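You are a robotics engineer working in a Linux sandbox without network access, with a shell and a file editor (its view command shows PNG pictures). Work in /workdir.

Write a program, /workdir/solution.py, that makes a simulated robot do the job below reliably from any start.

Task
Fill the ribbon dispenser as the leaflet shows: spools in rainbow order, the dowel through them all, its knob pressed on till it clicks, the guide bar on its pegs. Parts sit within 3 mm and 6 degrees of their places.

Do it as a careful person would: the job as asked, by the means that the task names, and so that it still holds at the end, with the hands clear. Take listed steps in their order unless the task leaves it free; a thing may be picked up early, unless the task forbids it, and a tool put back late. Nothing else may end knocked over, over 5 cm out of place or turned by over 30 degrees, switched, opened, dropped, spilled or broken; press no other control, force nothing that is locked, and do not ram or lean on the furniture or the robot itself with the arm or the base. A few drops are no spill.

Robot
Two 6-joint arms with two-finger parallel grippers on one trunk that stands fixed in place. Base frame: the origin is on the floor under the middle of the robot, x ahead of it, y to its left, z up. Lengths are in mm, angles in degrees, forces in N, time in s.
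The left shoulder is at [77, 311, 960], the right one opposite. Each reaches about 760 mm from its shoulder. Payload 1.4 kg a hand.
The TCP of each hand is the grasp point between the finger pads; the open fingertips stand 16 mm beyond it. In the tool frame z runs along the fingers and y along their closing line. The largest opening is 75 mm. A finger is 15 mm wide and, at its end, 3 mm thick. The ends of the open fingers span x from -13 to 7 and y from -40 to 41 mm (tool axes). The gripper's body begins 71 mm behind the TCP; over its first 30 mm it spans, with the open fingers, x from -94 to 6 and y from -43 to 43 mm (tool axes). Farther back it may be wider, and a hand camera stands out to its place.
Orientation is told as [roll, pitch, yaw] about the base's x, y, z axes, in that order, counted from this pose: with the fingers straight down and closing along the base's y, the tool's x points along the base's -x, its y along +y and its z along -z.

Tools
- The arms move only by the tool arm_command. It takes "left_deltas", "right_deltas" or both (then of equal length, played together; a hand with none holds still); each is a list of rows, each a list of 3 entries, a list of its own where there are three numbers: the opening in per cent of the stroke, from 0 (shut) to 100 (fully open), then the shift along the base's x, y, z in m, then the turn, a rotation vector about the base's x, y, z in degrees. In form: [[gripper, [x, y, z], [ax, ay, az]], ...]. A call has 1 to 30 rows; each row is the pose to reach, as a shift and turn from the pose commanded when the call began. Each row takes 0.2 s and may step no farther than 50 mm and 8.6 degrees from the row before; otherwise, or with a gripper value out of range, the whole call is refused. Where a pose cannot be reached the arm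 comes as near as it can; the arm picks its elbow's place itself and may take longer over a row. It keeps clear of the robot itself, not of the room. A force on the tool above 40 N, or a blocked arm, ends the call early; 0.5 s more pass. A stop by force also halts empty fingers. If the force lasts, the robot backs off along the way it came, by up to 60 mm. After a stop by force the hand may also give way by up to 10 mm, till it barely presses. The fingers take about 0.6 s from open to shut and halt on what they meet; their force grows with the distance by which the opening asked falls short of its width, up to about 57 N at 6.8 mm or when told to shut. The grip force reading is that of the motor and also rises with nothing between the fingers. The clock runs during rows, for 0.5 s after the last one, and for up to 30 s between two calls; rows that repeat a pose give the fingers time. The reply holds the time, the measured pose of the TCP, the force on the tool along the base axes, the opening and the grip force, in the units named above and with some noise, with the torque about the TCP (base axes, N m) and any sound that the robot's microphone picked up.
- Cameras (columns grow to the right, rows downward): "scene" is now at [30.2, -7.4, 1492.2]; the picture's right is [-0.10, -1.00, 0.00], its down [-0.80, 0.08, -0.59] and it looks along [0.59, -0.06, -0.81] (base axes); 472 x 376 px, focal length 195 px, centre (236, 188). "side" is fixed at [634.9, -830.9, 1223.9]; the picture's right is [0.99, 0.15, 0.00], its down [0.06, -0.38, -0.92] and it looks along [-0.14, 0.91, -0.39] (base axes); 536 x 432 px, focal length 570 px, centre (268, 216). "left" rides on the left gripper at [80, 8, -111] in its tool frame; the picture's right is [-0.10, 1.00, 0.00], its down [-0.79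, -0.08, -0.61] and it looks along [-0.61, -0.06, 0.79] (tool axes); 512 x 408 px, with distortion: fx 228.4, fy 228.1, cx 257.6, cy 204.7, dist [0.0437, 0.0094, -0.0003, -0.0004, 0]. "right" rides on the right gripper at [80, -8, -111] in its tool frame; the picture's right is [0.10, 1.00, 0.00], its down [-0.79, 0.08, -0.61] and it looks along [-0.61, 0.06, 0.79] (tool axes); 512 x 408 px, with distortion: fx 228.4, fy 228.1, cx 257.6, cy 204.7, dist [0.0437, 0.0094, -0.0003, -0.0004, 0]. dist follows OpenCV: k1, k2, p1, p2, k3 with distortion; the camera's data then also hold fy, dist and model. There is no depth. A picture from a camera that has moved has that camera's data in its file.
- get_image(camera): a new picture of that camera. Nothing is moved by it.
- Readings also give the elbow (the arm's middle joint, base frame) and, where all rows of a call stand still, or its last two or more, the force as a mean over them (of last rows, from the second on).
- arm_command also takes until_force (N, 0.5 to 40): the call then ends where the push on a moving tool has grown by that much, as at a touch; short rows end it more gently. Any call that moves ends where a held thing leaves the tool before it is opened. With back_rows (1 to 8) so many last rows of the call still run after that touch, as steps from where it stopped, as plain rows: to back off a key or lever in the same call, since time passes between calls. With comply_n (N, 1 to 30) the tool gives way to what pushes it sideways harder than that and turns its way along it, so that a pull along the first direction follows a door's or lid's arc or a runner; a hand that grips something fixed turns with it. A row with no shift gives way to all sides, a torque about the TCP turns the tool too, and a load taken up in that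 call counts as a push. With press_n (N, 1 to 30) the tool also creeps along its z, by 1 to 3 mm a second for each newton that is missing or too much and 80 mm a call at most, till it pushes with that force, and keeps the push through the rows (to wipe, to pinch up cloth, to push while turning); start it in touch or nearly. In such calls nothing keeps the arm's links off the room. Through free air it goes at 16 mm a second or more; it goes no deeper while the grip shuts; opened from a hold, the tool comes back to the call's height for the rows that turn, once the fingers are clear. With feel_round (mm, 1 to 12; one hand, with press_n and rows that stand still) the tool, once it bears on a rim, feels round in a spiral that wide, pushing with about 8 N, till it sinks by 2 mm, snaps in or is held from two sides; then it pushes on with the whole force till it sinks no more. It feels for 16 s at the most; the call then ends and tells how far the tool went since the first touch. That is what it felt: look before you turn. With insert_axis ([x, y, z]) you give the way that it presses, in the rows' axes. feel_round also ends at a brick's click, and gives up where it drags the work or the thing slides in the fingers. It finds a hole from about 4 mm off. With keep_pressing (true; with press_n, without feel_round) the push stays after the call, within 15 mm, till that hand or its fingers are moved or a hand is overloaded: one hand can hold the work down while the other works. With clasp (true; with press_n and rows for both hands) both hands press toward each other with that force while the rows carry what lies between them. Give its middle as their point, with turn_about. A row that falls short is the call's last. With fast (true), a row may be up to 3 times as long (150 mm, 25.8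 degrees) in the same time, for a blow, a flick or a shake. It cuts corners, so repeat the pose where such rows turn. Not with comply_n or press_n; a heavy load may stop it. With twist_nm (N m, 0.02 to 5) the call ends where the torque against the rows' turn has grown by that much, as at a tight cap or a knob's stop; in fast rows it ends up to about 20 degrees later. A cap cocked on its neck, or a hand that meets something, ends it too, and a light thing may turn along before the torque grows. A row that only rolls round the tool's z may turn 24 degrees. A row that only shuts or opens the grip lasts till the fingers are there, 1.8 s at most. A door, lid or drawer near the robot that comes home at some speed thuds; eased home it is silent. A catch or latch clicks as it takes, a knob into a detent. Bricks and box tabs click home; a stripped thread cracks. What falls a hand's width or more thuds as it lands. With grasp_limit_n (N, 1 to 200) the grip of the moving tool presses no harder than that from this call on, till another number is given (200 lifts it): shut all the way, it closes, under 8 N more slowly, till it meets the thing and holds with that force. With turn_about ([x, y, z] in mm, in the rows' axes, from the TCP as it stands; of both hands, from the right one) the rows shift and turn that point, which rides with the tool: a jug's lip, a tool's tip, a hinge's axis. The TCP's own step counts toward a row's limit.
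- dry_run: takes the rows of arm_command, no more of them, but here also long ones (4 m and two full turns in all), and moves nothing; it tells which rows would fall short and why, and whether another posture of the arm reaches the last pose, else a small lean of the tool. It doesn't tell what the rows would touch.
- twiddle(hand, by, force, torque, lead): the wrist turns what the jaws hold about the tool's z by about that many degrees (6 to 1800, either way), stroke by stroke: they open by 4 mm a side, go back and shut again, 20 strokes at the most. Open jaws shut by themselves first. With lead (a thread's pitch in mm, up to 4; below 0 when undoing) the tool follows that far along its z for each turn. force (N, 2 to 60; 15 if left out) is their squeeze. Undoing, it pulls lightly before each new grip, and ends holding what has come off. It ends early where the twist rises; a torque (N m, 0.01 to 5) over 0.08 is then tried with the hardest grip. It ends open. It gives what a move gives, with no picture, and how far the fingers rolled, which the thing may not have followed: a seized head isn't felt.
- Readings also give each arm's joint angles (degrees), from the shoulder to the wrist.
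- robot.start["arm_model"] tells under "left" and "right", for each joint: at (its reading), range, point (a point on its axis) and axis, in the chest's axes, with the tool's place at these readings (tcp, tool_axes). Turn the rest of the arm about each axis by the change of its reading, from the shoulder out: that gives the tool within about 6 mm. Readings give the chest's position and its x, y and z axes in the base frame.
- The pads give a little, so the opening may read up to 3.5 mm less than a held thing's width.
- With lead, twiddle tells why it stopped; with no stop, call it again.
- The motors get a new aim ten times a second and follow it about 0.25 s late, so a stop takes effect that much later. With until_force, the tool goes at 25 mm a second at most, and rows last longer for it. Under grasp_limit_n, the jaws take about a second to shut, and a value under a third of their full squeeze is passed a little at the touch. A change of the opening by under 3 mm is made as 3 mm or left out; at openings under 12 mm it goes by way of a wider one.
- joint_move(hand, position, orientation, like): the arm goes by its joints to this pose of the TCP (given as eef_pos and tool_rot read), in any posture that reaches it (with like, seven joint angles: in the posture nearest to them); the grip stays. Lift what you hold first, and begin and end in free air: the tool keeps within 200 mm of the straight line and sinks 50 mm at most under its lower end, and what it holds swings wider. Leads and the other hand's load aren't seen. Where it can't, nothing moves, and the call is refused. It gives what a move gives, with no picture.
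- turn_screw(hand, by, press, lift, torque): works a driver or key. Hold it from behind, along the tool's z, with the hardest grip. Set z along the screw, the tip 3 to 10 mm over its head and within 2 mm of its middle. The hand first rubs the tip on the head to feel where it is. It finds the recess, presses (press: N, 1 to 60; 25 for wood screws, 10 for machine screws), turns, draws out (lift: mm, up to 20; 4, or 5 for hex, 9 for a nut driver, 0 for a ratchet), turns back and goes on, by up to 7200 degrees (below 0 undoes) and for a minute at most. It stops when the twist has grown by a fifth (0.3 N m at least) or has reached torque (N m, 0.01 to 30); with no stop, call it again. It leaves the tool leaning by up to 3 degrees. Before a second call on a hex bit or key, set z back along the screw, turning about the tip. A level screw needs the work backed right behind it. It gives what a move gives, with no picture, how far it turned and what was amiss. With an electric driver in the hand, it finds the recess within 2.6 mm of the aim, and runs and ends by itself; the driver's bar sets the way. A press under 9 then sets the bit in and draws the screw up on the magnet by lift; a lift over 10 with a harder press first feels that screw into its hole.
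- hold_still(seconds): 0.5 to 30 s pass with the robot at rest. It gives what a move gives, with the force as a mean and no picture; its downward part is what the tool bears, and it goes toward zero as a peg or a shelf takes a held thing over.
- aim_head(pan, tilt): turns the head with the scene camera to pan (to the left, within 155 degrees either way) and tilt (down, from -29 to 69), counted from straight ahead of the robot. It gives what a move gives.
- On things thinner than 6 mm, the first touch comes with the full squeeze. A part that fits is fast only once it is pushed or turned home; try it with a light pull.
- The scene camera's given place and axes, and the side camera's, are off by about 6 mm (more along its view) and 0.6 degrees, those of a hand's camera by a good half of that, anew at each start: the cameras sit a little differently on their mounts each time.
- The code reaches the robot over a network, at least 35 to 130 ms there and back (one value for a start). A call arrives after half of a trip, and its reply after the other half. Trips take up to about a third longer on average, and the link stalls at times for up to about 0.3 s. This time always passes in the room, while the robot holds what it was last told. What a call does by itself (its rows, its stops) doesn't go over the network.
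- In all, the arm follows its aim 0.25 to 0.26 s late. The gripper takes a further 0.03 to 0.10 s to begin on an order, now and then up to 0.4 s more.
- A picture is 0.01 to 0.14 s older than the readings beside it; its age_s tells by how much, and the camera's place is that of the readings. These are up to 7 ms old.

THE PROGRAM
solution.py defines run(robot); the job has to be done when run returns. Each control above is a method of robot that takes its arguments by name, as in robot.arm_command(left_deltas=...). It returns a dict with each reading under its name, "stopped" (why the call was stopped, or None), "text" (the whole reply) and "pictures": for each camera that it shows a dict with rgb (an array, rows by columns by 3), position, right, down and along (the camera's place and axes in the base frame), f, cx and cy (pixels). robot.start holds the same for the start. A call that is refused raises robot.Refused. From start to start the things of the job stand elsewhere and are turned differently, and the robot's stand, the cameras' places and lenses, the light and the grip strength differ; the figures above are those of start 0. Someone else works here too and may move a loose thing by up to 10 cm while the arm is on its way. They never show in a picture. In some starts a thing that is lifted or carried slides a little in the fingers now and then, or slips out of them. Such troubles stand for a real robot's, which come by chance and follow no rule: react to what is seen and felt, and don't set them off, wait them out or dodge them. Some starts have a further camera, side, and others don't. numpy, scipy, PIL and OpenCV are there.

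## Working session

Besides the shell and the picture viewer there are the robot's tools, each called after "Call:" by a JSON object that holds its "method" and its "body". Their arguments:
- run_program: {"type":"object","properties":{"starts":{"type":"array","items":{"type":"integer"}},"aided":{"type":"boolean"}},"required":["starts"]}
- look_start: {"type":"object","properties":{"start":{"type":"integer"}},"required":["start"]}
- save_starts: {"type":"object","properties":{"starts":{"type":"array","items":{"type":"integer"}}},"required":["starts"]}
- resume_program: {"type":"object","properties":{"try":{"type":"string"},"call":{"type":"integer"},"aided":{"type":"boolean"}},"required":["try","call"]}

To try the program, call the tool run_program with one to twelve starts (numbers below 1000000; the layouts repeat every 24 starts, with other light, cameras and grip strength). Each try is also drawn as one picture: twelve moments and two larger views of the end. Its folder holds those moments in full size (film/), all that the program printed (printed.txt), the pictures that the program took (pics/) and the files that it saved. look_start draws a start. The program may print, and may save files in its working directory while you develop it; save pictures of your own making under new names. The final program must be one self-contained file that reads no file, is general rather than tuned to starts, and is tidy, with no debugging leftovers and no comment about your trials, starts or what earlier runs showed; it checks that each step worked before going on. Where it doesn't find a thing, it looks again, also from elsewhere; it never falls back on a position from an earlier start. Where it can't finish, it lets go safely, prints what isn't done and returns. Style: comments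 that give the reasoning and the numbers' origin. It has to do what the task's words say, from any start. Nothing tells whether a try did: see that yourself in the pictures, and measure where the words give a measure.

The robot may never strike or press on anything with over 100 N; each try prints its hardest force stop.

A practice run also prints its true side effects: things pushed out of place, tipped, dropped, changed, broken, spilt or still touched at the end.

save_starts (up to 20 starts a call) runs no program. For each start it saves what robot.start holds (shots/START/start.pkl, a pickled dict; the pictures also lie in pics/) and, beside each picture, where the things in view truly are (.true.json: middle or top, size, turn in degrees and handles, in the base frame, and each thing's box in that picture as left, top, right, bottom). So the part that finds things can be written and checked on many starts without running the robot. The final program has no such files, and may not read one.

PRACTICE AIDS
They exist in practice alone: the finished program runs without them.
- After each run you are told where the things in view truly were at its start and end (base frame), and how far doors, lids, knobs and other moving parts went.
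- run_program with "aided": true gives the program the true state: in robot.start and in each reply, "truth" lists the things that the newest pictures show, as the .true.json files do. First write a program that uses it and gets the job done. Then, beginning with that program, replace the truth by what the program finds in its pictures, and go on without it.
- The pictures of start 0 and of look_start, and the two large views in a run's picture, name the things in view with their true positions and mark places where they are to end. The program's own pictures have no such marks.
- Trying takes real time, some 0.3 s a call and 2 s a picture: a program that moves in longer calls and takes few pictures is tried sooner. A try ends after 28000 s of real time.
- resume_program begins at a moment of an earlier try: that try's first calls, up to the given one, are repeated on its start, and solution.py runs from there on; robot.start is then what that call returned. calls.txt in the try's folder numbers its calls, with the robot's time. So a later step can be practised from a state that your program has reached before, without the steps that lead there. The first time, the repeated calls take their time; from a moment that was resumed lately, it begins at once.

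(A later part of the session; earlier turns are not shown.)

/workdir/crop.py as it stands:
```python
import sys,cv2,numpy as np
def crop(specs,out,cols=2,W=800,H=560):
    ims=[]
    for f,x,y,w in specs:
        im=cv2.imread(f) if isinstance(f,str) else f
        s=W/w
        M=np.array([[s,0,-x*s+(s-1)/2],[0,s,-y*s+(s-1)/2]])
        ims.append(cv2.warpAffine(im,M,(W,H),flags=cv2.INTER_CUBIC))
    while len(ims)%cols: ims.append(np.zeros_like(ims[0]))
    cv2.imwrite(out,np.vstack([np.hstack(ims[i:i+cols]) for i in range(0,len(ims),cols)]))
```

View /workdir/pics/m.png

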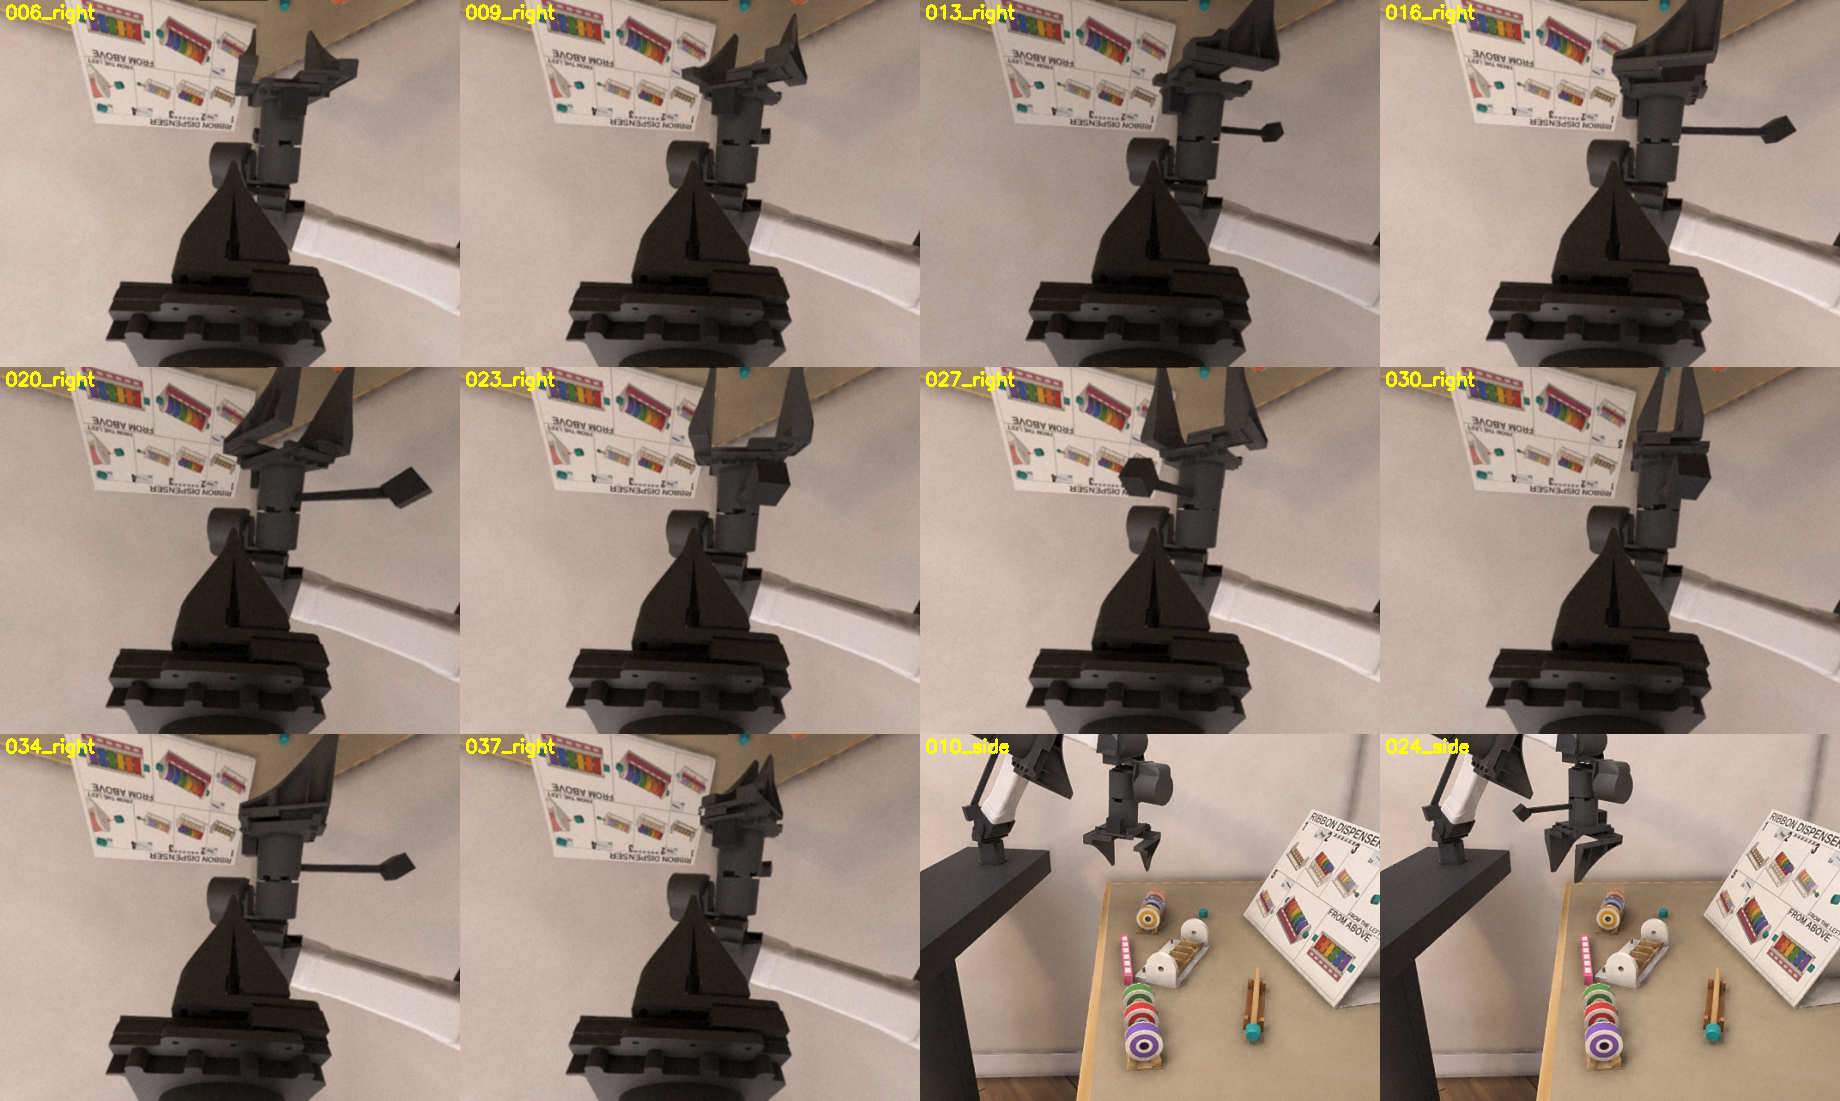

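```bash
cd /workdir; ls -la . src runs runs/007_start0; cat src/kin.py; cat src/geo.py
```

```text
.:
total 124
drwxr-xr-x  7 agent agent  4096 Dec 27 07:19 .
drwxr-xr-x 22 root  root   4096 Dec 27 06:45 ..
-rw-r--r--  1 agent agent  1524 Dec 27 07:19 armfit.py
-rw-r--r--  1 agent agent 13379 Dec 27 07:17 ba.pkl
-rw-r--r--  1 agent agent  3228 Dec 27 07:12 ba.py
-rw-r--r--  1 agent agent 13362 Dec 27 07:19 ba2.pkl
-rw-r--r--  1 agent agent 10652 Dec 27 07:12 cams.pkl
-rw-r--r--  1 agent agent   450 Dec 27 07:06 crop.py
-rw-r--r--  1 agent agent   621 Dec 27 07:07 dev.py
-rw-r--r--  1 agent agent  9225 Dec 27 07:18 devmodels.py
-rw-r--r--  1 agent agent   756 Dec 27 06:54 kin0.py
-rw-r--r--  1 agent agent   694 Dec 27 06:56 mont.py
drwxr-xr-x  2 agent agent  4096 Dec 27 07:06 pics
drwxr-xr-x  7 agent agent  4096 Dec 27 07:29 runs
drwxr-xr-x 26 agent agent  4096 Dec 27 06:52 shots
-rw-r--r--  1 agent agent  7510 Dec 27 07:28 solution.py
drwxr-xr-x  2 agent agent  4096 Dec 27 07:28 src
drwxr-xr-x  3 agent agent  4096 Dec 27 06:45 start0
-rw-r--r--  1 agent agent   790 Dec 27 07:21 t.py
-rw-r--r--  1 agent agent   866 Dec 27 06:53 tab.py

runs:
total 28
drwxr-xr-x 7 agent agent 4096 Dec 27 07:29 .
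drwxr-xr-x 7 agent agent 4096 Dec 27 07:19 ..
drwxr-xr-x 3 agent agent 4096 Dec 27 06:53 003_start2
drwxr-xr-x 4 agent agent 4096 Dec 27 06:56 004_start0
drwxr-xr-x 4 agent agent 4096 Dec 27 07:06 005_start0
drwxr-xr-x 4 agent agent 4096 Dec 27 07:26 006_start0
drwxr-xr-x 4 agent agent 4096 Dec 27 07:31 007_start0

runs/007_start0:
total 18632
drwxr-xr-x 4 agent agent     4096 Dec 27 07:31 .
drwxr-xr-x 7 agent agent     4096 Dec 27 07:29 ..
-rw-r--r-- 1 agent agent     1065 Jan  1  1970 calls.txt
drwxr-xr-x 2 agent agent     4096 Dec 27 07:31 film
-rw-r--r-- 1 agent agent  1307173 Jan  1  1970 film.png
-rw-r--r-- 1 agent agent 17732541 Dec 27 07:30 log.pkl
drwxr-xr-x 2 agent agent     4096 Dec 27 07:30 pics
-rw-r--r-- 1 agent agent     1163 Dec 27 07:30 printed.txt
-rw-r--r-- 1 agent agent     7510 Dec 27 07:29 solution.py

src:
total 36
drwxr-xr-x 2 agent agent 4096 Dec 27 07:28 .
drwxr-xr-x 7 agent agent 4096 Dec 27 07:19 ..
-rw-r--r-- 1 agent agent 1292 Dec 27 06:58 exp1.py
-rw-r--r-- 1 agent agent 2294 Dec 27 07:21 exp2.py
-rw-r--r-- 1 agent agent 1754 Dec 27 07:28 exp3.py
-rw-r--r-- 1 agent agent 3312 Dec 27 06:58 explore_lib.py
-rw-r--r-- 1 agent agent 6527 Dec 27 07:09 geo.py
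-rw-r--r-- 1 agent agent 2444 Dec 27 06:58 kin.py
import cv2
import numpy as np
from scipy.spatial.transform import Rotation

DOWN = np.diag([-1.0, 1.0, -1.0])
SIDE = {'left': 1.0, 'right': -1.0}
def unit(v):
    v = np.asarray(v, float)
    return v / (np.linalg.norm(v, axis=-1, keepdims=True) + 1e-12)
def turn(vec):
    return cv2.Rodrigues(np.radians(np.asarray(vec, float)))[0]
def turn_of(R):
    return Rotation.from_matrix(R).as_rotvec(degrees=True)
def pose(R=None, p=(0, 0, 0)):
    T = np.eye(4)
    if R is not None: T[:3, :3] = R
    T[:3, 3] = p
    return T
def inv(T):
    return pose(T[:3, :3].T, -T[:3, :3].T @ T[:3, 3])
def apply(T, pts):
    return np.asarray(pts, float) @ T[:3, :3].T + T[:3, 3]
LO = np.array([-148, -88, 16, -88, 2, -118.])
HI = np.array([173, 118, 175, 88, 178, 118.])
def chain(hand):
    s = SIDE[hand]
    P = np.array([[60, 300 * s, 960], [80, 300 * s, 960], [80, 300 * s, 1224], [20, 300 * s, 1469], [20, 300 * s, 1543], [20, 300 * s, 1543.]])
    A = np.array([[0, 0, -s], [0, 1, 0], [0, 1, 0], [0, 1, 0], [-s, 0, 0], [0, 1, 0.]])
    M = pose(np.array([[1, 0, 0], [0, 0, -s], [0, s, 0.]]), [64, 133.7 * s, 1543])
    return P, A, M
def fk(hand, q, full=False):
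    P, A, M = chain(hand)
    T = np.eye(4); pts = []; axs=[]
    for p, a, v in zip(P, A, q):
        pts.append(apply(T, p)); axs.append(T[:3,:3]@a)
        R = turn(a * v)
        T = T @ pose(R, p - R @ p)
    return (T @ M, np.array(pts), np.array(axs)) if full else T @ M
def ik(hand, T):
    s = SIDE[hand]
    x, z = T[:3, 0], T[:3, 2]
    w = T[:3, 3] - 166.3 * z - 44 * x - [60, 300 * s, 960]
    az = np.arctan2(w[1], w[0])
    out = np.array([np.cos(az), np.sin(az), 0]); n = np.array([-np.sin(az), np.cos(az), 0])
    pitch = np.arctan2(z @ out, z[2]) % (2 * np.pi)
    r, h = w @ out - 20 - 74 * np.sin(pitch), w[2] - 74 * np.cos(pitch)
    l1, l2, bend = 264.0, np.hypot(245, 60), np.arctan2(60, 245)
    c = (r * r + h * h - l1 * l1 - l2 * l2) / (2 * l1 * l2)
    e = np.arccos(np.clip(c, -1, 1))
    q2 = np.arctan2(r, h) - np.arctan2(l2 * np.sin(e), l1 + l2 * np.cos(e))
    q6 = np.arccos(np.clip(-s * (z @ n), -1, 1))
    x0 = out * np.cos(pitch) - np.array([0, 0, 1.]) * np.sin(pitch)
    q7 = -s * np.arctan2(np.cross(x0, x) @ z, x0 @ x)
    q = np.degrees([-s * az, q2, e + bend, pitch - q2 - e - bend, q6, q7])
    if c > 1: q[2] -= (np.hypot(r, h) - l1 - l2)
    return q
def margin(hand, T):
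    q = ik(hand, T)
    return min((q - LO).min(), (HI - q).min())
TABLE_Z = 740.0
class Shape:
    """Convex solids (for hiding) and the edges that a picture can show."""
    def __init__(self, step=4.0):
        self.step, self.solids, self.rims, self.tubes = step, [], [], []

    def prism(self, paint, outline, axis, lo, hi, smooth=(), edges=True, counts=None):
        a, b = (axis + 1) % 3, (axis + 2) % 3
        E = np.eye(3)
        pts = np.array([u * E[a] + v * E[b] for u, v in outline])
        nxt = np.roll(pts, -1, 0)
        nrm = unit(np.cross(nxt - pts, E[axis]))
        if nrm[0] @ (pts.mean(0) - pts[0]) > 0: nrm = -nrm
        corners = np.vstack([pts + lo * E[axis], pts + hi * E[axis]])
        self.solids.append((paint, np.vstack([nrm, E[axis], -E[axis]]), np.r_[(nrm * pts).sum(1), hi, -lo], corners))
        if not edges: return self
        for i in range(len(pts)):
            for end, sign in ((lo, -1), (hi, 1)):
                self.line(pts[i] + end * E[axis], nxt[i] + end * E[axis], nrm[i], sign * E[axis])
            if i not in smooth:
                self.line(pts[i] + lo * E[axis], pts[i] + hi * E[axis], nrm[i - 1], nrm[i])
        return self

    def line(self, p, q, n1, n2):
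        n = max(1, int(round(np.linalg.norm(q - p) / self.step)))
        for t in (np.arange(n) + 0.5) / n:
            self.rims.append(np.r_[p + t * (q - p), unit(q - p), n1, n2])

    def box(self, paint, x, y, z, **kw):
        return self.prism(paint, [(x[0], y[0]), (x[1], y[0]), (x[1], y[1]), (x[0], y[1])], 2, *z, **kw)

    def cylinder(self, paint, axis, centre, r, lo, hi, sides=True, ends=(-1, 1)):
        E = np.eye(3); a, b = E[(axis + 1) % 3], E[(axis + 2) % 3]
        c = centre[0] * a + centre[1] * b
        ang = np.arange(20) * np.pi / 10
        self.prism(paint, np.c_[centre[0] + r * np.cos(ang), centre[1] + r * np.sin(ang)], axis, lo, hi, edges=False)
        n = max(12, int(2 * np.pi * r / self.step))
        for t in np.arange(n) * 2 * np.pi / n:
            out = np.cos(t) * a + np.sin(t) * b
            for sign in ends:
                self.rims.append(np.r_[c + r * out + (hi if sign > 0 else lo) * E[axis], np.cross(E[axis], out), out if sides else sign * E[axis], sign * E[axis]])
        if sides:
            n = max(2, int((hi - lo) / self.step))
            self.tubes += [np.r_[c + (lo + (hi - lo) * (i + 0.5) / n) * E[axis], E[axis], r] for i in range(n)]
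        return self

    def outline(self, eye):
        """Points and directions of the edges that face the eye (given in the shape's frame)."""
        rims = np.array(self.rims)
        to = unit(eye - rims[:, :3])
        keep = np.maximum((to * rims[:, 6:9]).sum(1), (to * rims[:, 9:12]).sum(1)) > 0.03
        pts, dirs, ids = [rims[keep, :3]], [rims[keep, 3:6]], [np.flatnonzero(keep)]
        if self.tubes:
            tb = np.array(self.tubes); c, ax, r = tb[:, :3], tb[:, 3:6], tb[:, 6:]
            v = eye - c; v -= ax * (v * ax).sum(1, keepdims=True)
            cos = np.minimum(r / np.linalg.norm(v, axis=1, keepdims=True), 1); v = unit(v)
            for s in (1, -1):
                pts.append(c + r * (cos * v + s * np.sqrt(1 - cos ** 2) * np.cross(ax, v))); dirs.append(ax)
                ids.append(len(rims) + np.arange(len(tb)) + (s < 0) * len(tb))
        return np.vstack(pts), np.vstack(dirs), np.concatenate(ids)

def cast(eye, rays, scene):
    """Depth, paint, normal and owner of what each ray meets; scene is a list of (shape, pose)."""
    n = len(rays)
    depth = np.where(rays[:, 2] < -1e-3, (TABLE_Z - eye[2]) / np.minimum(rays[:, 2], -1e-3), 5000.0)
    paint = np.full(n, 'table', object); normal = np.tile([0, 0, 1.0], (n, 1)); owner = np.full(n, -1)
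    for k, (shape, T) in enumerate(scene):
        o, d = apply(inv(T), eye), rays @ T[:3, :3]
        for colour, N, b, corners in shape.solids:
            c = corners.mean(0); rad2 = ((corners - c) ** 2).sum(1).max()
            near = np.flatnonzero(((c - o) ** 2).sum() - (d @ (c - o)) ** 2 < rad2)
            if not len(near): continue
            dn = d[near] @ N.T; t = (b - N @ o) / np.where(np.abs(dn) < 1e-9, 1e-9, dn)
            enter = np.where(dn < 0, t, -1e9); face = enter.argmax(1); t0 = enter.max(1)
            hit = (t0 < np.where(dn >= 0, t, 1e9).min(1)) & (t0 > 0) & (t0 < depth[near])
            i = near[hit]
            depth[i], paint[i], normal[i], owner[i] = t0[hit], colour, N[face[hit]] @ T[:3, :3].T, k
    return depth, paint, normal, owner

class Picture:
    def __init__(self, data):
        self.rgb = data['rgb']; self.h, self.w = self.rgb.shape[:2]
        self.K = np.array([[data['f'], 0, data['cx'] - PIX], [0, data.get('fy', data['f']), data['cy'] - PIX], [0, 0, 1]])
        self.dist = np.array(data.get('dist', np.zeros(5)), float)
        R = np.column_stack([data['right'], data['down'], data['along']])
        self.told = pose(Rotation.from_matrix(R).as_matrix(), data['position'])
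    def project(self, cam, pts):
        p = apply(inv(cam), pts); z = np.maximum(p[..., 2], 1.0)
        x, y = np.clip(p[..., 0] / z, -3, 3), np.clip(p[..., 1] / z, -3, 3)
        k1, k2, p1, p2, k3 = self.dist; r2 = x * x + y * y; g = 1 + r2 * (k1 + r2 * (k2 + r2 * k3))
        xd = x * g + 2 * p1 * x * y + p2 * (r2 + 2 * x * x); yd = y * g + p1 * (r2 + 2 * y * y) + 2 * p2 * x * y
        return np.stack([self.K[0, 0] * xd + self.K[0, 2], self.K[1, 1] * yd + self.K[1, 2]], -1)
    def rays(self, cam, uv):
        xy = cv2.undistortPoints(np.asarray(uv, float).reshape(-1, 1, 2), self.K, self.dist).reshape(-1, 2)
        return unit(np.c_[xy, np.ones(len(xy))]) @ cam[:3, :3].T
def sample(img, uv):
    uv = np.asarray(uv, np.float32); flat = uv.reshape(-1, 2); n = len(flat)
    flat = np.vstack([flat, np.zeros((-n % 256, 2), np.float32)]).reshape(-1, 256, 2)
    out = cv2.remap(img, flat, None, cv2.INTER_LINEAR, borderMode=cv2.BORDER_REPLICATE)
    return out.reshape(-1, *img.shape[2:])[:n].reshape(*uv.shape[:-1], *img.shape[2:])
PIX = 0.5
PAINT = {'white': (0.02, 0.0), 'hole': (0.03, 0.0), 'table': (0.098, 0.017), 'wood': (0.25, 0.015), 'teak': (0.31, -0.015), 'beech': (0.21, 0.02),
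         'teal': (-0.28, 0.17), 'pink': (0.21, -0.18), 'red': (0.43, -0.22), 'orange': (0.42, -0.06),
         'yellow': (0.38, 0.10), 'green': (0.06, 0.26), 'blue': (-0.32, -0.06), 'purple': (-0.11, -0.16), 'black': (0.02, 0.0)}
TABLE_RGB = np.array([150.0, 136.0, 110.0])
def chroma(rgb):
    s = rgb.sum(-1) + 12
    return np.stack([(rgb[..., 0] - rgb[..., 2]) / s, (2 * rgb[..., 1] - rgb[..., 0] - rgb[..., 2]) / s / 3 ** 0.5], -1)
```

```bash
cd /workdir; cat src/explore_lib.py src/exp3.py; cat runs/007_start0/printed.txt | tail -50
```

```text
import pickle, time
class Rig:
    def __init__(s, robot):
        s.robot = robot; s.r = robot.start; s.log = [('start', {}, s.slim(robot.start))]; s.grip = {'left': 100, 'right': 100}
    def slim(s, r):
        return {k: v for k, v in r.items()}
    def call(s, name, **kw):
        r = getattr(s.robot, name)(**kw)
        s.log.append((name, kw, r))
        if 'left_eef_pos' in r: s.r = r
        return r
    def T(s, h):
        return pose(Rotation.from_euler('xyz', s.r[h + '_tool_rot'], degrees=True).as_matrix() @ DOWN, s.r[h + '_eef_pos'])
    def q(s, h): return ik(h, s.T(h))
    def play(s, h, path, rest=1, **kw):
        ref = s.T(h)
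        path = path + [path[-1]] * rest
        while path:
            part, path = path[:30], path[30:]
            rows = [[s.grip[h], ((T[:3, 3] - ref[:3, 3]) / 1000).tolist(), turn_of(T[:3, :3] @ ref[:3, :3].T).tolist()] for T in part]
            r = s.call('arm_command', **{h + '_deltas': rows}, **kw); ref = part[-1]
            if r['stopped']: print('STOP', r['stopped']); break
        return r
    def jgo(s, h, T, **kw):
        q0, q1 = s.q(h), ik(h, T)
        for n in range(1, 60):
            path = [fk(h, q0 + (q1 - q0) * (1 - np.cos(np.pi * i / n)) / 2) for i in range(n + 1)]
            if all(np.linalg.norm(a[:3, 3] - b[:3, 3]) < 45 and np.linalg.norm(turn_of(a[:3, :3] @ b[:3, :3].T)) < 8.2 for a, b in zip(path, path[1:])): break
        return s.play(h, path[1:], **kw)
    def lgo(s, h, T, step=30, **kw):
        A = s.T(h); d = T[:3, 3] - A[:3, 3]; w = turn_of(T[:3, :3] @ A[:3, :3].T)
        n = int(max(np.linalg.norm(d) / step, np.linalg.norm(w) / 7)) + 1
        return s.play(h, [pose(turn(w * i / n) @ A[:3, :3], A[:3, 3] + d * i / n) for i in range(1, n + 1)], **kw)
    def set_grip(s, h, g, **kw):
        s.grip[h] = g
        return s.play(h, [s.T(h)], **kw)
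    def pic(s, c): return s.call('get_image', camera=c)
    def save(s): pickle.dump(s.log, open('log.pkl', 'wb'))
HULL = np.array([[0, 41, 16], [0, -41, 16], [-94, 45, -71], [-94, -45, -71], [10, 60, -71], [10, -60, -71], [105, 30, -100], [105, -30, -100], [105, 30, -140], [105, -30, -140], [-94, 45, -166], [-94, -45, -166.]])
def aim(z, x):
    z = unit(z); x = unit(x - z * (np.asarray(x) @ z))
    return np.column_stack([x, np.cross(z, x), z])
def view(h, target, rng, dist=(150, 260), floor=835, tilt=60, xmax=720):
    for k in range(20000):
        az = rng.uniform(0, 2 * np.pi); el = np.radians(rng.uniform(0, tilt)); ro = rng.uniform(0, 2 * np.pi)
        R = aim([np.sin(el) * np.cos(az), np.sin(el) * np.sin(az), -np.cos(el)], np.array([np.cos(ro), np.sin(ro), 0]))
        d = rng.uniform(*dist)
        T = pose(R, target - R @ [80 - 0.25 * d, 0, d - 111])
        H = apply(T, HULL)
        if margin(h, T) > 5 and H[:, 2].min() > floor and H[:, 0].max() < xmax and ik(h,T)[2] > 25: return T
def tour(h, Ts, q):
    Ts = list(Ts); out = []
    while Ts:
        i = int(np.argmin([np.abs(ik(h, T) - q).max() for T in Ts])); out.append(Ts.pop(i)); q = ik(h, out[-1])
    return out
def safe_go(g, h, T, floor=825):
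    q0, q1 = g.q(h), ik(h, T)
    low = min(apply(fk(h, q0 + (q1 - q0) * t), HULL)[:, 2].min() for t in np.linspace(0, 1, 20))
    if low < floor:
        qm = (q0 + q1) / 2; qm[1] -= 15; g.jgo(h, fk(h, qm))
    g.jgo(h, T)
def run(robot):
    g = Rig(robot); rng = np.random.default_rng(1)
    np.set_printoptions(precision=2,suppress=True,linewidth=170)
    # left hand shows itself, right hand looks
    c=np.array([470,40,1000.])
    R=aim([0.5,0.86,0.05],np.array([0,0,1.]))
    best=None
    for k in range(3000):
        z=unit(np.array([rng.uniform(0.2,1),rng.uniform(0.2,1),rng.uniform(-.3,.3)])); R=aim(z,rng.normal(0,1,3)); d=270
        T=pose(R,c-R@[80-0.2*d,0,d-111])
        m=margin('right',T)
        if best is None or m>best[0]: best=(m,T)
    print(best); g.jgo('right',best[1])
    g.set_grip('right',0)
    for op in (100,22):
      g.grip['left']=op
      for yaw in (-140,-100,-65,-30,10,50,80) if op==100 else (50,-30,-100):
        R=turn([0,0,yaw])@DOWN
        T=pose(R,c+[-30,50,-70]+R@[44,0,0]); print(ik('left',T))
        g.jgo('left',T,rest=3); g.pic('right'); g.pic('side')
    g.jgo('right',pose(DOWN,[300,-400,960]))
    # push the cradle's left plate along its axis with shut fingers
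    g.grip['left']=0
    ax=np.array([np.cos(np.radians(-106.6)),np.sin(np.radians(-106.6)),0]); ay=np.cross([0,0,1],ax)
    R=aim(unit(ax*0.45+ay*0.2+[0,0,-1]),np.array([-1,0,0.]))
    p=np.array([554,48,740])+ay*11
    g.jgo('left',pose(R,p-ax*125+[0,0,120])); print(g.q('left'))
    g.lgo('left',pose(R,p-ax*125+[0,0,50]),step=15); g.pic('left')
    for k in range(12):
        r=g.call('arm_command',left_deltas=[[0,(ax*0.008*(i+1)/2).tolist(),[0,0,0]] for i in range(2)]+[[0,(ax*0.008).tolist(),[0,0,0]]]*2)
        print((g.T('left')[:3,3]-p)@ax,r['left_wrist_force'],r['stopped'])
        if np.linalg.norm(r['left_wrist_force'])>15: break
    g.pic('left')
    T=g.T('left'); g.lgo('left',pose(R,T[:3,3]-ax*30+[0,0,80])); g.pic('side')
    g.save()
(np.float64(66.07295106107429), array([[  -0.46,   -0.6 ,    0.65,  378.24],
       [  -0.19,    0.78,    0.59,  -49.24],
       [  -0.87,    0.15,   -0.47, 1097.84],
       [   0.  ,    0.  ,    0.  ,    1.  ]]))
[  28.93   37.83   65.52   76.65   90.   -111.07]
[ 28.93  37.83  65.52  76.65  90.   -71.07]
[ 28.93  37.83  65.52  76.65  90.   -36.07]
[28.93 37.83 65.52 76.65 90.   -1.07]
[28.93 37.83 65.52 76.65 90.   38.93]
[28.93 37.83 65.52 76.65 90.   78.93]
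[ 28.93  37.83  65.52  76.65  90.   108.93]
[28.93 37.83 65.52 76.65 90.   78.93]
[28.93 37.83 65.52 76.65 90.   -1.07]
[ 28.93  37.83  65.52  76.65  90.   -71.07]
[ 6.4  31.66 60.05 34.93 65.02  7.86]
-119.2572674130419 [0.9, -0.4, -1.0] None
-110.75676533704271 [1.3, -0.1, 0.9] None
-101.95213180412308 [1.6, 0.4, 0.5] None
-94.01541380302574 [1.9, -0.3, -0.1] None
-85.38581010041825 [2.0, 0.3, -0.1] None
-78.28771411202035 [-1.5, -0.3, 0.0] None
-69.3301106481732 [0.1, 1.1, 0.2] None
-63.06774454498804 [1.0, -0.2, 0.2] None
-55.5863195268041 [0.6, -0.6, 1.6] None
-46.29601576929601 [1.0, -0.2, 1.0] None
-38.40269288458554 [1.5, -0.3, -0.5] None
-30.45404073132863 [2.0, -0.2, -0.2] None
```

```bash
cd /workdir; cat devmodels.py; cat armfit.py; cat dev.py
```

```text
from dev import *
G=dict(tb=6,pin=84,pout=92,pr=27,y0=17,top=67,hz=40,hr=5.5,ro=22,ri=8,rz=19,rzi=6.2,dp=28,dt=1.8,dw=19,dz=24,dz2=27,px=72,py=-34,pr2=3,pz=18,bx=92,by=45,
       sr=27,sw=11,fl=1.3,rr=26,lo=20,li=11,sh=6.5,
       cx=554,cy=48,cyaw=-107)
def cradle(g=G):
    s=Shape(3); y0=g['y0']
    s.box('white',(-g['bx'],g['bx']),(-g['by'],g['by']),(0,g['tb']))
    a=np.linspace(0,np.pi,17); R=g['pr']
    arch=[(y0+R,g['tb'])]+list(zip(y0+R*np.cos(a),g['top']-R+R*np.sin(a)))+[(y0-R,g['tb'])]
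    for e in (-1,1):
        lo,hi=sorted((e*g['pin'],e*g['pout']))
        s.prism('white',arch,0,lo,hi,smooth=range(1,18))
        s.cylinder('hole',0,(y0,g['hz']),g['hr'],lo-0.05,hi+0.05,sides=False)
        s.prism('wood',[(y0+e*g['ro'],g['tb']),(y0+e*g['ro'],g['rz']),(y0+e*g['ri'],g['rzi']),(y0+e*g['ri'],g['tb'])],0,-g['pin'],g['pin'])
        s.cylinder('wood',2,(e*g['px'],g['py']),g['pr2'],g['tb'],g['pz'])
    for k in range(-2,3):
        x=k*g['dp'];t=g['dt']
        s.prism('wood',[(g['tb'],x-t),(g['tb'],x+t),(g['dz'],x+t),(g['dz2'],x),(g['dz'],x-t)],1,y0-g['dw'],y0+g['dw'])
    return s
def spool(c,g=G):
    s=Shape(3); w=g['sw']; f=g['fl']
    s.cylinder(c,0,(0,0),g['rr'],-w+f,w-f)
    for e in (-1,1):
        s.cylinder('white',0,(0,0),g['sr'],*sorted((e*w,e*(w-f))))
        for k,(p,r) in enumerate([(c,g['lo']),('white',g['li']),('hole',g['sh'])]):
            s.cylinder(p,0,(0,0),r,*sorted((e*(w-f),e*(w+0.02*(k+1)))),sides=False,ends=(e,))
    return s
def flat(x,y,yaw,z=0): return pose(turn([0,0,yaw]),[x,y,TABLE_Z+z])
def draw(p,cam,scene,S=2):
    im=cv2.resize(p.rgb[...,::-1],None,fx=S,fy=S,interpolation=cv2.INTER_CUBIC)
    for sh,T in scene:
        eye=cam[:3,3]; pts,dirs,_=sh.outline(apply(inv(T),eye)); W=apply(T,pts)
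        d=np.linalg.norm(W-eye,axis=1); dep=cast(eye,unit(W-eye),scene)[0]
        for u in p.project(cam,W[dep>d-1.0]):
            if abs(u).max()<1000: cv2.circle(im,tuple(np.round((u*S+(S-1)/2)*8).astype(int)),6,(0,255,0),-1,cv2.LINE_AA,3)
    return im
def prep(p):
    f=p.rgb.astype(np.float32); C=chroma(f); L=f.mean(-1)
    dark=((cv2.blur(L,(3,3))<85)&(np.linalg.norm(cv2.blur(C,(3,3))-[0.02,0],axis=-1)<0.07)).astype(np.uint8); dark[:165]=0
    n,lab=cv2.connectedComponents(cv2.morphologyEx(dark,cv2.MORPH_OPEN,np.ones((2,2))))
    m=(lab==lab[395,256]).astype(np.uint8); m=np.maximum.accumulate(m,0); m[:2]=m[-2:]=1; m[:,:2]=m[:,-2:]=1
    p.mask=cv2.dilate(m,np.ones((7,7))).astype(np.float32)
    g=np.array([[a,b,740] for a in range(440,720,10) for b in range(-250,350,10)]); uv=p.project(p.told,g)
    ok=(sample(p.mask,uv)==0)&(apply(inv(p.told),g)[:,2]>50)
    ok=ok if ok.sum()>20 else np.ones(len(ok),bool); c=sample(f,uv[ok]); ch=chroma(c); med=np.median(ch,0)
    for i in range(3): k=np.linalg.norm(ch-med,axis=1)<0.03; med=np.median(ch[k],0)
    tab=np.median(c[k],0); p.img=(f*(TABLE_RGB/tab)).astype(np.float32)
def probes(p,cam,scene,which=None):
    eye=cam[:3,3]; out=[]
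    for k,(sh,T) in enumerate(scene):
        if which is not None and k not in which: continue
        pts,dirs,ids=sh.outline(apply(inv(T),eye))
        out.append(np.c_[apply(T,pts),dirs@T[:3,:3].T,ids,np.full(len(ids),k)])
    E=np.vstack(out); uv=p.project(cam,E[:,:3])
    ok=(sample(p.mask,uv)==0)&(apply(inv(cam),E[:,:3])[:,2]>40); E,uv=E[ok],uv[ok]
    t=p.project(cam,E[:,:3]+0.1*E[:,3:6])-uv; t=unit(t); n=np.c_[-t[:,1],t[:,0]]
    d=np.linalg.norm(E[:,:3]-eye,axis=1)
    if not len(E): return None
    offs=[0,-0.4,0.4,-1.6,1.6]
    dep,pa,no,ow=[a.reshape(len(offs),len(E),*a.shape[1:]) for a in cast(eye,p.rays(cam,np.vstack([uv+o*n for o in offs])),scene)]
    ok=(dep[0]>d-1.5)&(pa[1]==pa[3])&(pa[2]==pa[4])&(pa[3]!=pa[4])
    return dict(P=E[ok,:3],uv=uv[ok],n=n[ok],id=E[ok,6].astype(int),own=E[ok,7].astype(int),a=pa[3][ok],b=pa[4][ok])
def feat(rgb): return np.concatenate([chroma(rgb),0.12*np.log(rgb.mean(-1,keepdims=True)+10)],-1)
def wanted(q):
    A=np.array([PAINT[x] for x in q['a']]);B=np.array([PAINT[x] for x in q['b']])
    dark=lambda v:np.isin(v,['hole','black'])*1.0
    return A,B,np.c_[B-A,0.07*(dark(q['a'])-dark(q['b']))]
def coarse(p,cam,scene,R=30,which=None):
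    q=probes(p,cam,scene,which); A,B,D=wanted(q); F=feat(cv2.GaussianBlur(p.img,(0,0),1.2)).astype(np.float32)
    i=np.random.default_rng(0).permutation(len(D))[:300]; uv,n,A,B,D=q['uv'][i],q['n'][i],A[i],B[i],D[i]
    g=np.arange(-R,R+1,2.); S=np.stack(np.meshgrid(g,g),-1).reshape(-1,1,2); c=uv.mean(0); best=(-1,)
    for ang in (-6,-3,0,3,6):
      for sc in (0.94,1,1.06):
        M=turn([0,0,ang])[:2,:2]*sc; u=(uv-c)@M.T+c
        fa,fb=sample(F,u-2.5*n+S)[...,:2],sample(F,u+2.5*n+S)[...,:2]
        s=np.clip(((fb-fa)*D[:,:2]).sum(-1)/((D[:,:2]**2).sum(-1)+1e-3),0,0.7)*np.exp(-(((fa+fb-A-B)/2)**2).sum(-1)/(2*(0.03+0.25*np.linalg.norm(D,axis=1))**2))
        s=s.mean(1); j=s.argmax()
        if s[j]>best[0]: best=(s[j],u+S[j])
    return q['P'][i],best[1],best[0]
def match(p,q,R):
    A,B,D=wanted(q); n=q['n']; t=np.c_[n[:,1],-n[:,0]]
    s=np.arange(-R-2,R+2.01,0.5)
    prof=np.mean([sample(p.img,q['uv'][:,None]+s[None,:,None]*n[:,None]+k*t[:,None]) for k in (-0.8,0,0.8)],0)
    F=feat(prof); sz=np.linalg.norm(D,axis=1,keepdims=True)
    g=((F[:,6:-2]-F[:,2:-6])*D[:,None]).sum(-1)/sz**2
    fa=(F[:,:-8]+F[:,1:-7])[...,:2]/2; fb=(F[:,8:]+F[:,7:-1])[...,:2]/2
    def off(f,C): return ((f-C[:,None])**2).sum(-1)/(0.025+0.15*np.linalg.norm(C,axis=1,keepdims=True)+0.2*sz)**2
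    sc=g*np.exp(-0.25*(off(fa,A)+off(fb,B)))
    j=(np.minimum(sc,1+0.1*sc)*np.exp(-0.5*(s[4:-4]/(R+0.5))**2)).argmax(1); r=np.arange(len(j))
    good=(sc[r,j]>0.25)&(j>0)&(j<sc.shape[1]-1)
    # sub-pixel: centroid of the colour change
    win=prof[r[:,None],j[:,None]+np.arange(9)]
    if GAMMA!=1: win=win**GAMMA
    dv=np.diff(win,axis=1); dirn=unit(win[:,6:].mean(1)-win[:,:3].mean(1))
    w=np.maximum((dv*dirn[:,None]).sum(-1),0)**2*np.array([.3,.7,1,1,1,1,.7,.3])
    shift=(w*(np.arange(8)-3.5)*0.5).sum(1)/(w.sum(1)+1e-9)
    return s[4:-4][j]+shift,good
GAMMA=1
def step(cam,x): return cam@pose(turn(x[3:]),x[:3])
def solve(p,cam,P,target,n,prior=None,c=0.7):
    for it in range(4):
        f=lambda x:((p.project(step(cam,x),P)-target)*n).sum(1)
        r=f(np.zeros(6)); J=np.array([(f(e*1e-3)-r)/1e-3 for e in np.eye(6)]).T
        w=1/(1+(r/c)**2); H=(J.T*w)@J+np.eye(6)*1e-2
        cam=step(cam,-np.linalg.solve(H,(J.T*w)@r))
    return cam,r
def fit(p,cam,scene,Rs=(5,3,2,1.5),which=None):
    for R in Rs:
        q=probes(p,cam,scene,which); o,good=match(p,q,R)
        q={k:v[good] for k,v in q.items()}; q['t']=q['uv']+o[good,None]*q['n']
        cam,r=solve(p,cam,q['P'],q['t'],q['n'],c=R/3); q['r']=r; q['frac']=good.mean()
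    return cam,q
G.update(bl=92,bw=8,bh=20,lp=27.5,lx=9,ly=5,kr=11,kh=20,dr=4.5,dh=20,dhr=11,dl=216,sl=15,spr=3.8,hl=78,hw=26,hb=5,hro=22,hri=8,hrz=17,hl2=76,rl=65,rw=16,rb=4,rx=61,rt=4,rh=22,rv=9,dzz=19,sz=34)
def bar(g=G):
    s=Shape(3); s.box('pink',(-g['bl'],g['bl']),(-g['bw'],g['bw']),(0,g['bh']))
    for k in np.arange(6)-2.5: s.box('white',(k*g['lp']-g['lx'],k*g['lp']+g['lx']),(-g['ly'],g['ly']),(g['bh']-0.02,g['bh']+0.05))
    return s
def knob(g=G):
    return Shape(2).cylinder('teal',2,(0,0),g['kr'],0,g['kh'])
def dowel(g=G):
    s=Shape(3); L=g['dl']/2
    s.cylinder('teal',0,(0,0),g['dhr'],L-g['dh'],L); s.cylinder('beech',0,(0,0),g['dr'],-L+g['sl'],L-g['dh']); s.cylinder('beech',0,(0,0),g['spr'],-L,-L+g['sl'])
    return s
def holder(g=G):
    s=Shape(4); s.box('wood',(-g['hl'],g['hl']),(-g['hw'],g['hw']),(0,g['hb']))
    for e in (-1,1): s.prism('wood',[(e*g['hro'],g['hb']),(e*g['hro'],g['hrz']),(e*g['hri'],g['hb'])],0,-g['hl2'],g['hl2'])
    return s
def rest(g=G):
    s=Shape(3); s.box('teak',(-g['rl'],g['rl']),(-g['rw'],g['rw']),(0,g['rb']))
    for a in (-1,1):
      for e in (-1,1): s.prism('teak',[(0,g['rb']),(e*g['rw'],g['rb']),(e*g['rw'],g['rh']),(e*g['rv'],g['rh']),(0,g['rh']-g['rv'])],0,a*g['rx']-g['rt'],a*g['rx']+g['rt'])
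    return s
COL=['red','orange','yellow','green','blue','purple']
O=dict(cradle=[554,48,-107],bar=[456,40,-76],knob=[599,302,0],dowel=[710,-91,-95],rest=[709,-94,-95],h1=[478,255,-90],h2=[529,-202,-77],red=[529,-202,-77],orange=[478,309,-90],yellow=[478,201,-90],green=[516,-150,-77],blue=[478,255,-90],purple=[541,-255,-77])
def build(name,g):
    f={'cradle':cradle,'bar':bar,'knob':knob,'dowel':dowel,'rest':rest,'h1':holder,'h2':holder}.get(name)
    return f(g) if f else spool(name,g)
def zof(name,g): return g['sz'] if name in COL else g['dzz'] if name=='dowel' else 0
def world(g=G,o=O): return [(build(n,g),flat(*o[n],zof(n,g))) for n in o]
G.update(tb=8,pin=82,pout=92,pr=30,y0=11,top=67.2,hz=37.2,hr=5.35,ro=22.85,ri=9.9,rz=19.9,rzi=9.7,dp=28,dt=2,dw=20.1,dz=26.2,dz2=28.6,px=70,py=-35,pr2=3,pz=17.6,bx=92,by=44.8,
 sr=27,sw=11.1,fl=1.55,rr=26,lo=20.65,li=12.1,sh=7.1,bl=92,bw=8,bh=20,lp=28,lx=9.1,ly=5.1,kr=10.8,kh=19.3,dr=4.5,dh=19,dhr=10.7,dl=215,sl=11.5,spr=3.4,hl=78,hw=26,hb=3,hro=22.4,hri=6.8,hrz=18,hl2=78,rl=65,rw=16,rb=5,rx=60,rt=5,rh=21.6,rv=6,dzz=19.1,sz=34)
_pr=probes
def probes(p,cam,scene,which=None):
    q=_pr(p,cam,scene,which)
    if q is None: return q
    k=q['P'][:,2]>740.5
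    return {a:b[k] for a,b in q.items()}
from dev import *
from scipy.optimize import least_squares
def MOUNT(h):
    s=SIDE[h]; R=np.array([[-0.098*s,0.9952,0],[-0.7868,-0.0774*s,-0.6123],[-0.6094,-0.0601*s,0.7906]]).T
    return pose(Rotation.from_matrix(R).as_matrix(),[80.3,8*s,-111.1])
def st(x): return pose(turn(x[3:6]),x[:3])
def torques(h,q):
    T,pts,ax=fk(h,q,True)
    masses=[(apply(T,[-35,0,-100]),0.9,6),(pts[4],0.4,4),(pts[3],0.5,3),((pts[3]+pts[2])/2,0.5,3),(pts[2],0.6,2),((pts[1]+pts[2])/2,0.9,2)]
    return np.array([sum(np.cross(p-pts[j],[0,0,-9.81*m])@ax[j] for p,m,k in masses if j<k) for j in range(6)])/1000
if __name__=='__main__':
  P=load('005_start0'); cams,g,o=pickle.load(open('ba2.pkl','rb'))
  for h in SIDE:
    I=[i for i in cams if P[i].cam==h]
    Q=[ik(h,P[i].told@inv(MOUNT(h))) for i in I]; TQ=[torques(h,q) for q in Q]
    for mode in range(3):
        def res(x):
            out=[]
            for i,q,tq in zip(I,Q,TQ):
                dq=x[:6]+(x[12:18]*tq if mode>0 else 0)+(x[18:24]*np.tanh(tq/0.05) if mode>1 else 0)
                C=fk(h,q+dq)@MOUNT(h)@st(x[6:12]); E=inv(C@inv(MOUNT(h)))@cams[i]@inv(MOUNT(h))
                out.append(np.r_[E[:3,3],turn_of(E[:3,:3])*4])
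            return np.r_[np.ravel(out),x[:6]*0.3,x[6:9]*0.2,x[9:12]*2,x[12:]*0.3]
        r=least_squares(res,np.zeros(24),loss='soft_l1'); e=r.fun[:6*len(I)].reshape(-1,6)/[1,1,1,4,4,4]
        print(h,mode,'rms',np.sqrt((e**2).mean(0)),'\n   off',r.x[:6],'mount',r.x[6:12],'\n   k',r.x[12:18],'bl',r.x[18:])
    print(np.c_[I,Q,e][::2])
import sys,pickle,json
exec(open('/workdir/src/kin.py').read()); exec(open('/workdir/src/geo.py').read())
np.set_printoptions(precision=2,suppress=True,linewidth=170)
from crop import crop
def Tof(r,h): return pose(Rotation.from_euler('xyz', r[h + '_tool_rot'], degrees=True).as_matrix() @ DOWN, r[h + '_eef_pos'])
def load(run):
    log=pickle.load(open(f'runs/{run}/log.pkl','rb')); out=[]; last=None
    for n,kw,r in log:
        if 'left_eef_pos' in r: last=r
        if n=='get_image':
            c=kw['camera']; p=Picture(r['pictures'][c]); p.cam=c; p.r=last; p.truth=r.get('truth'); out.append(p)
    return out
```

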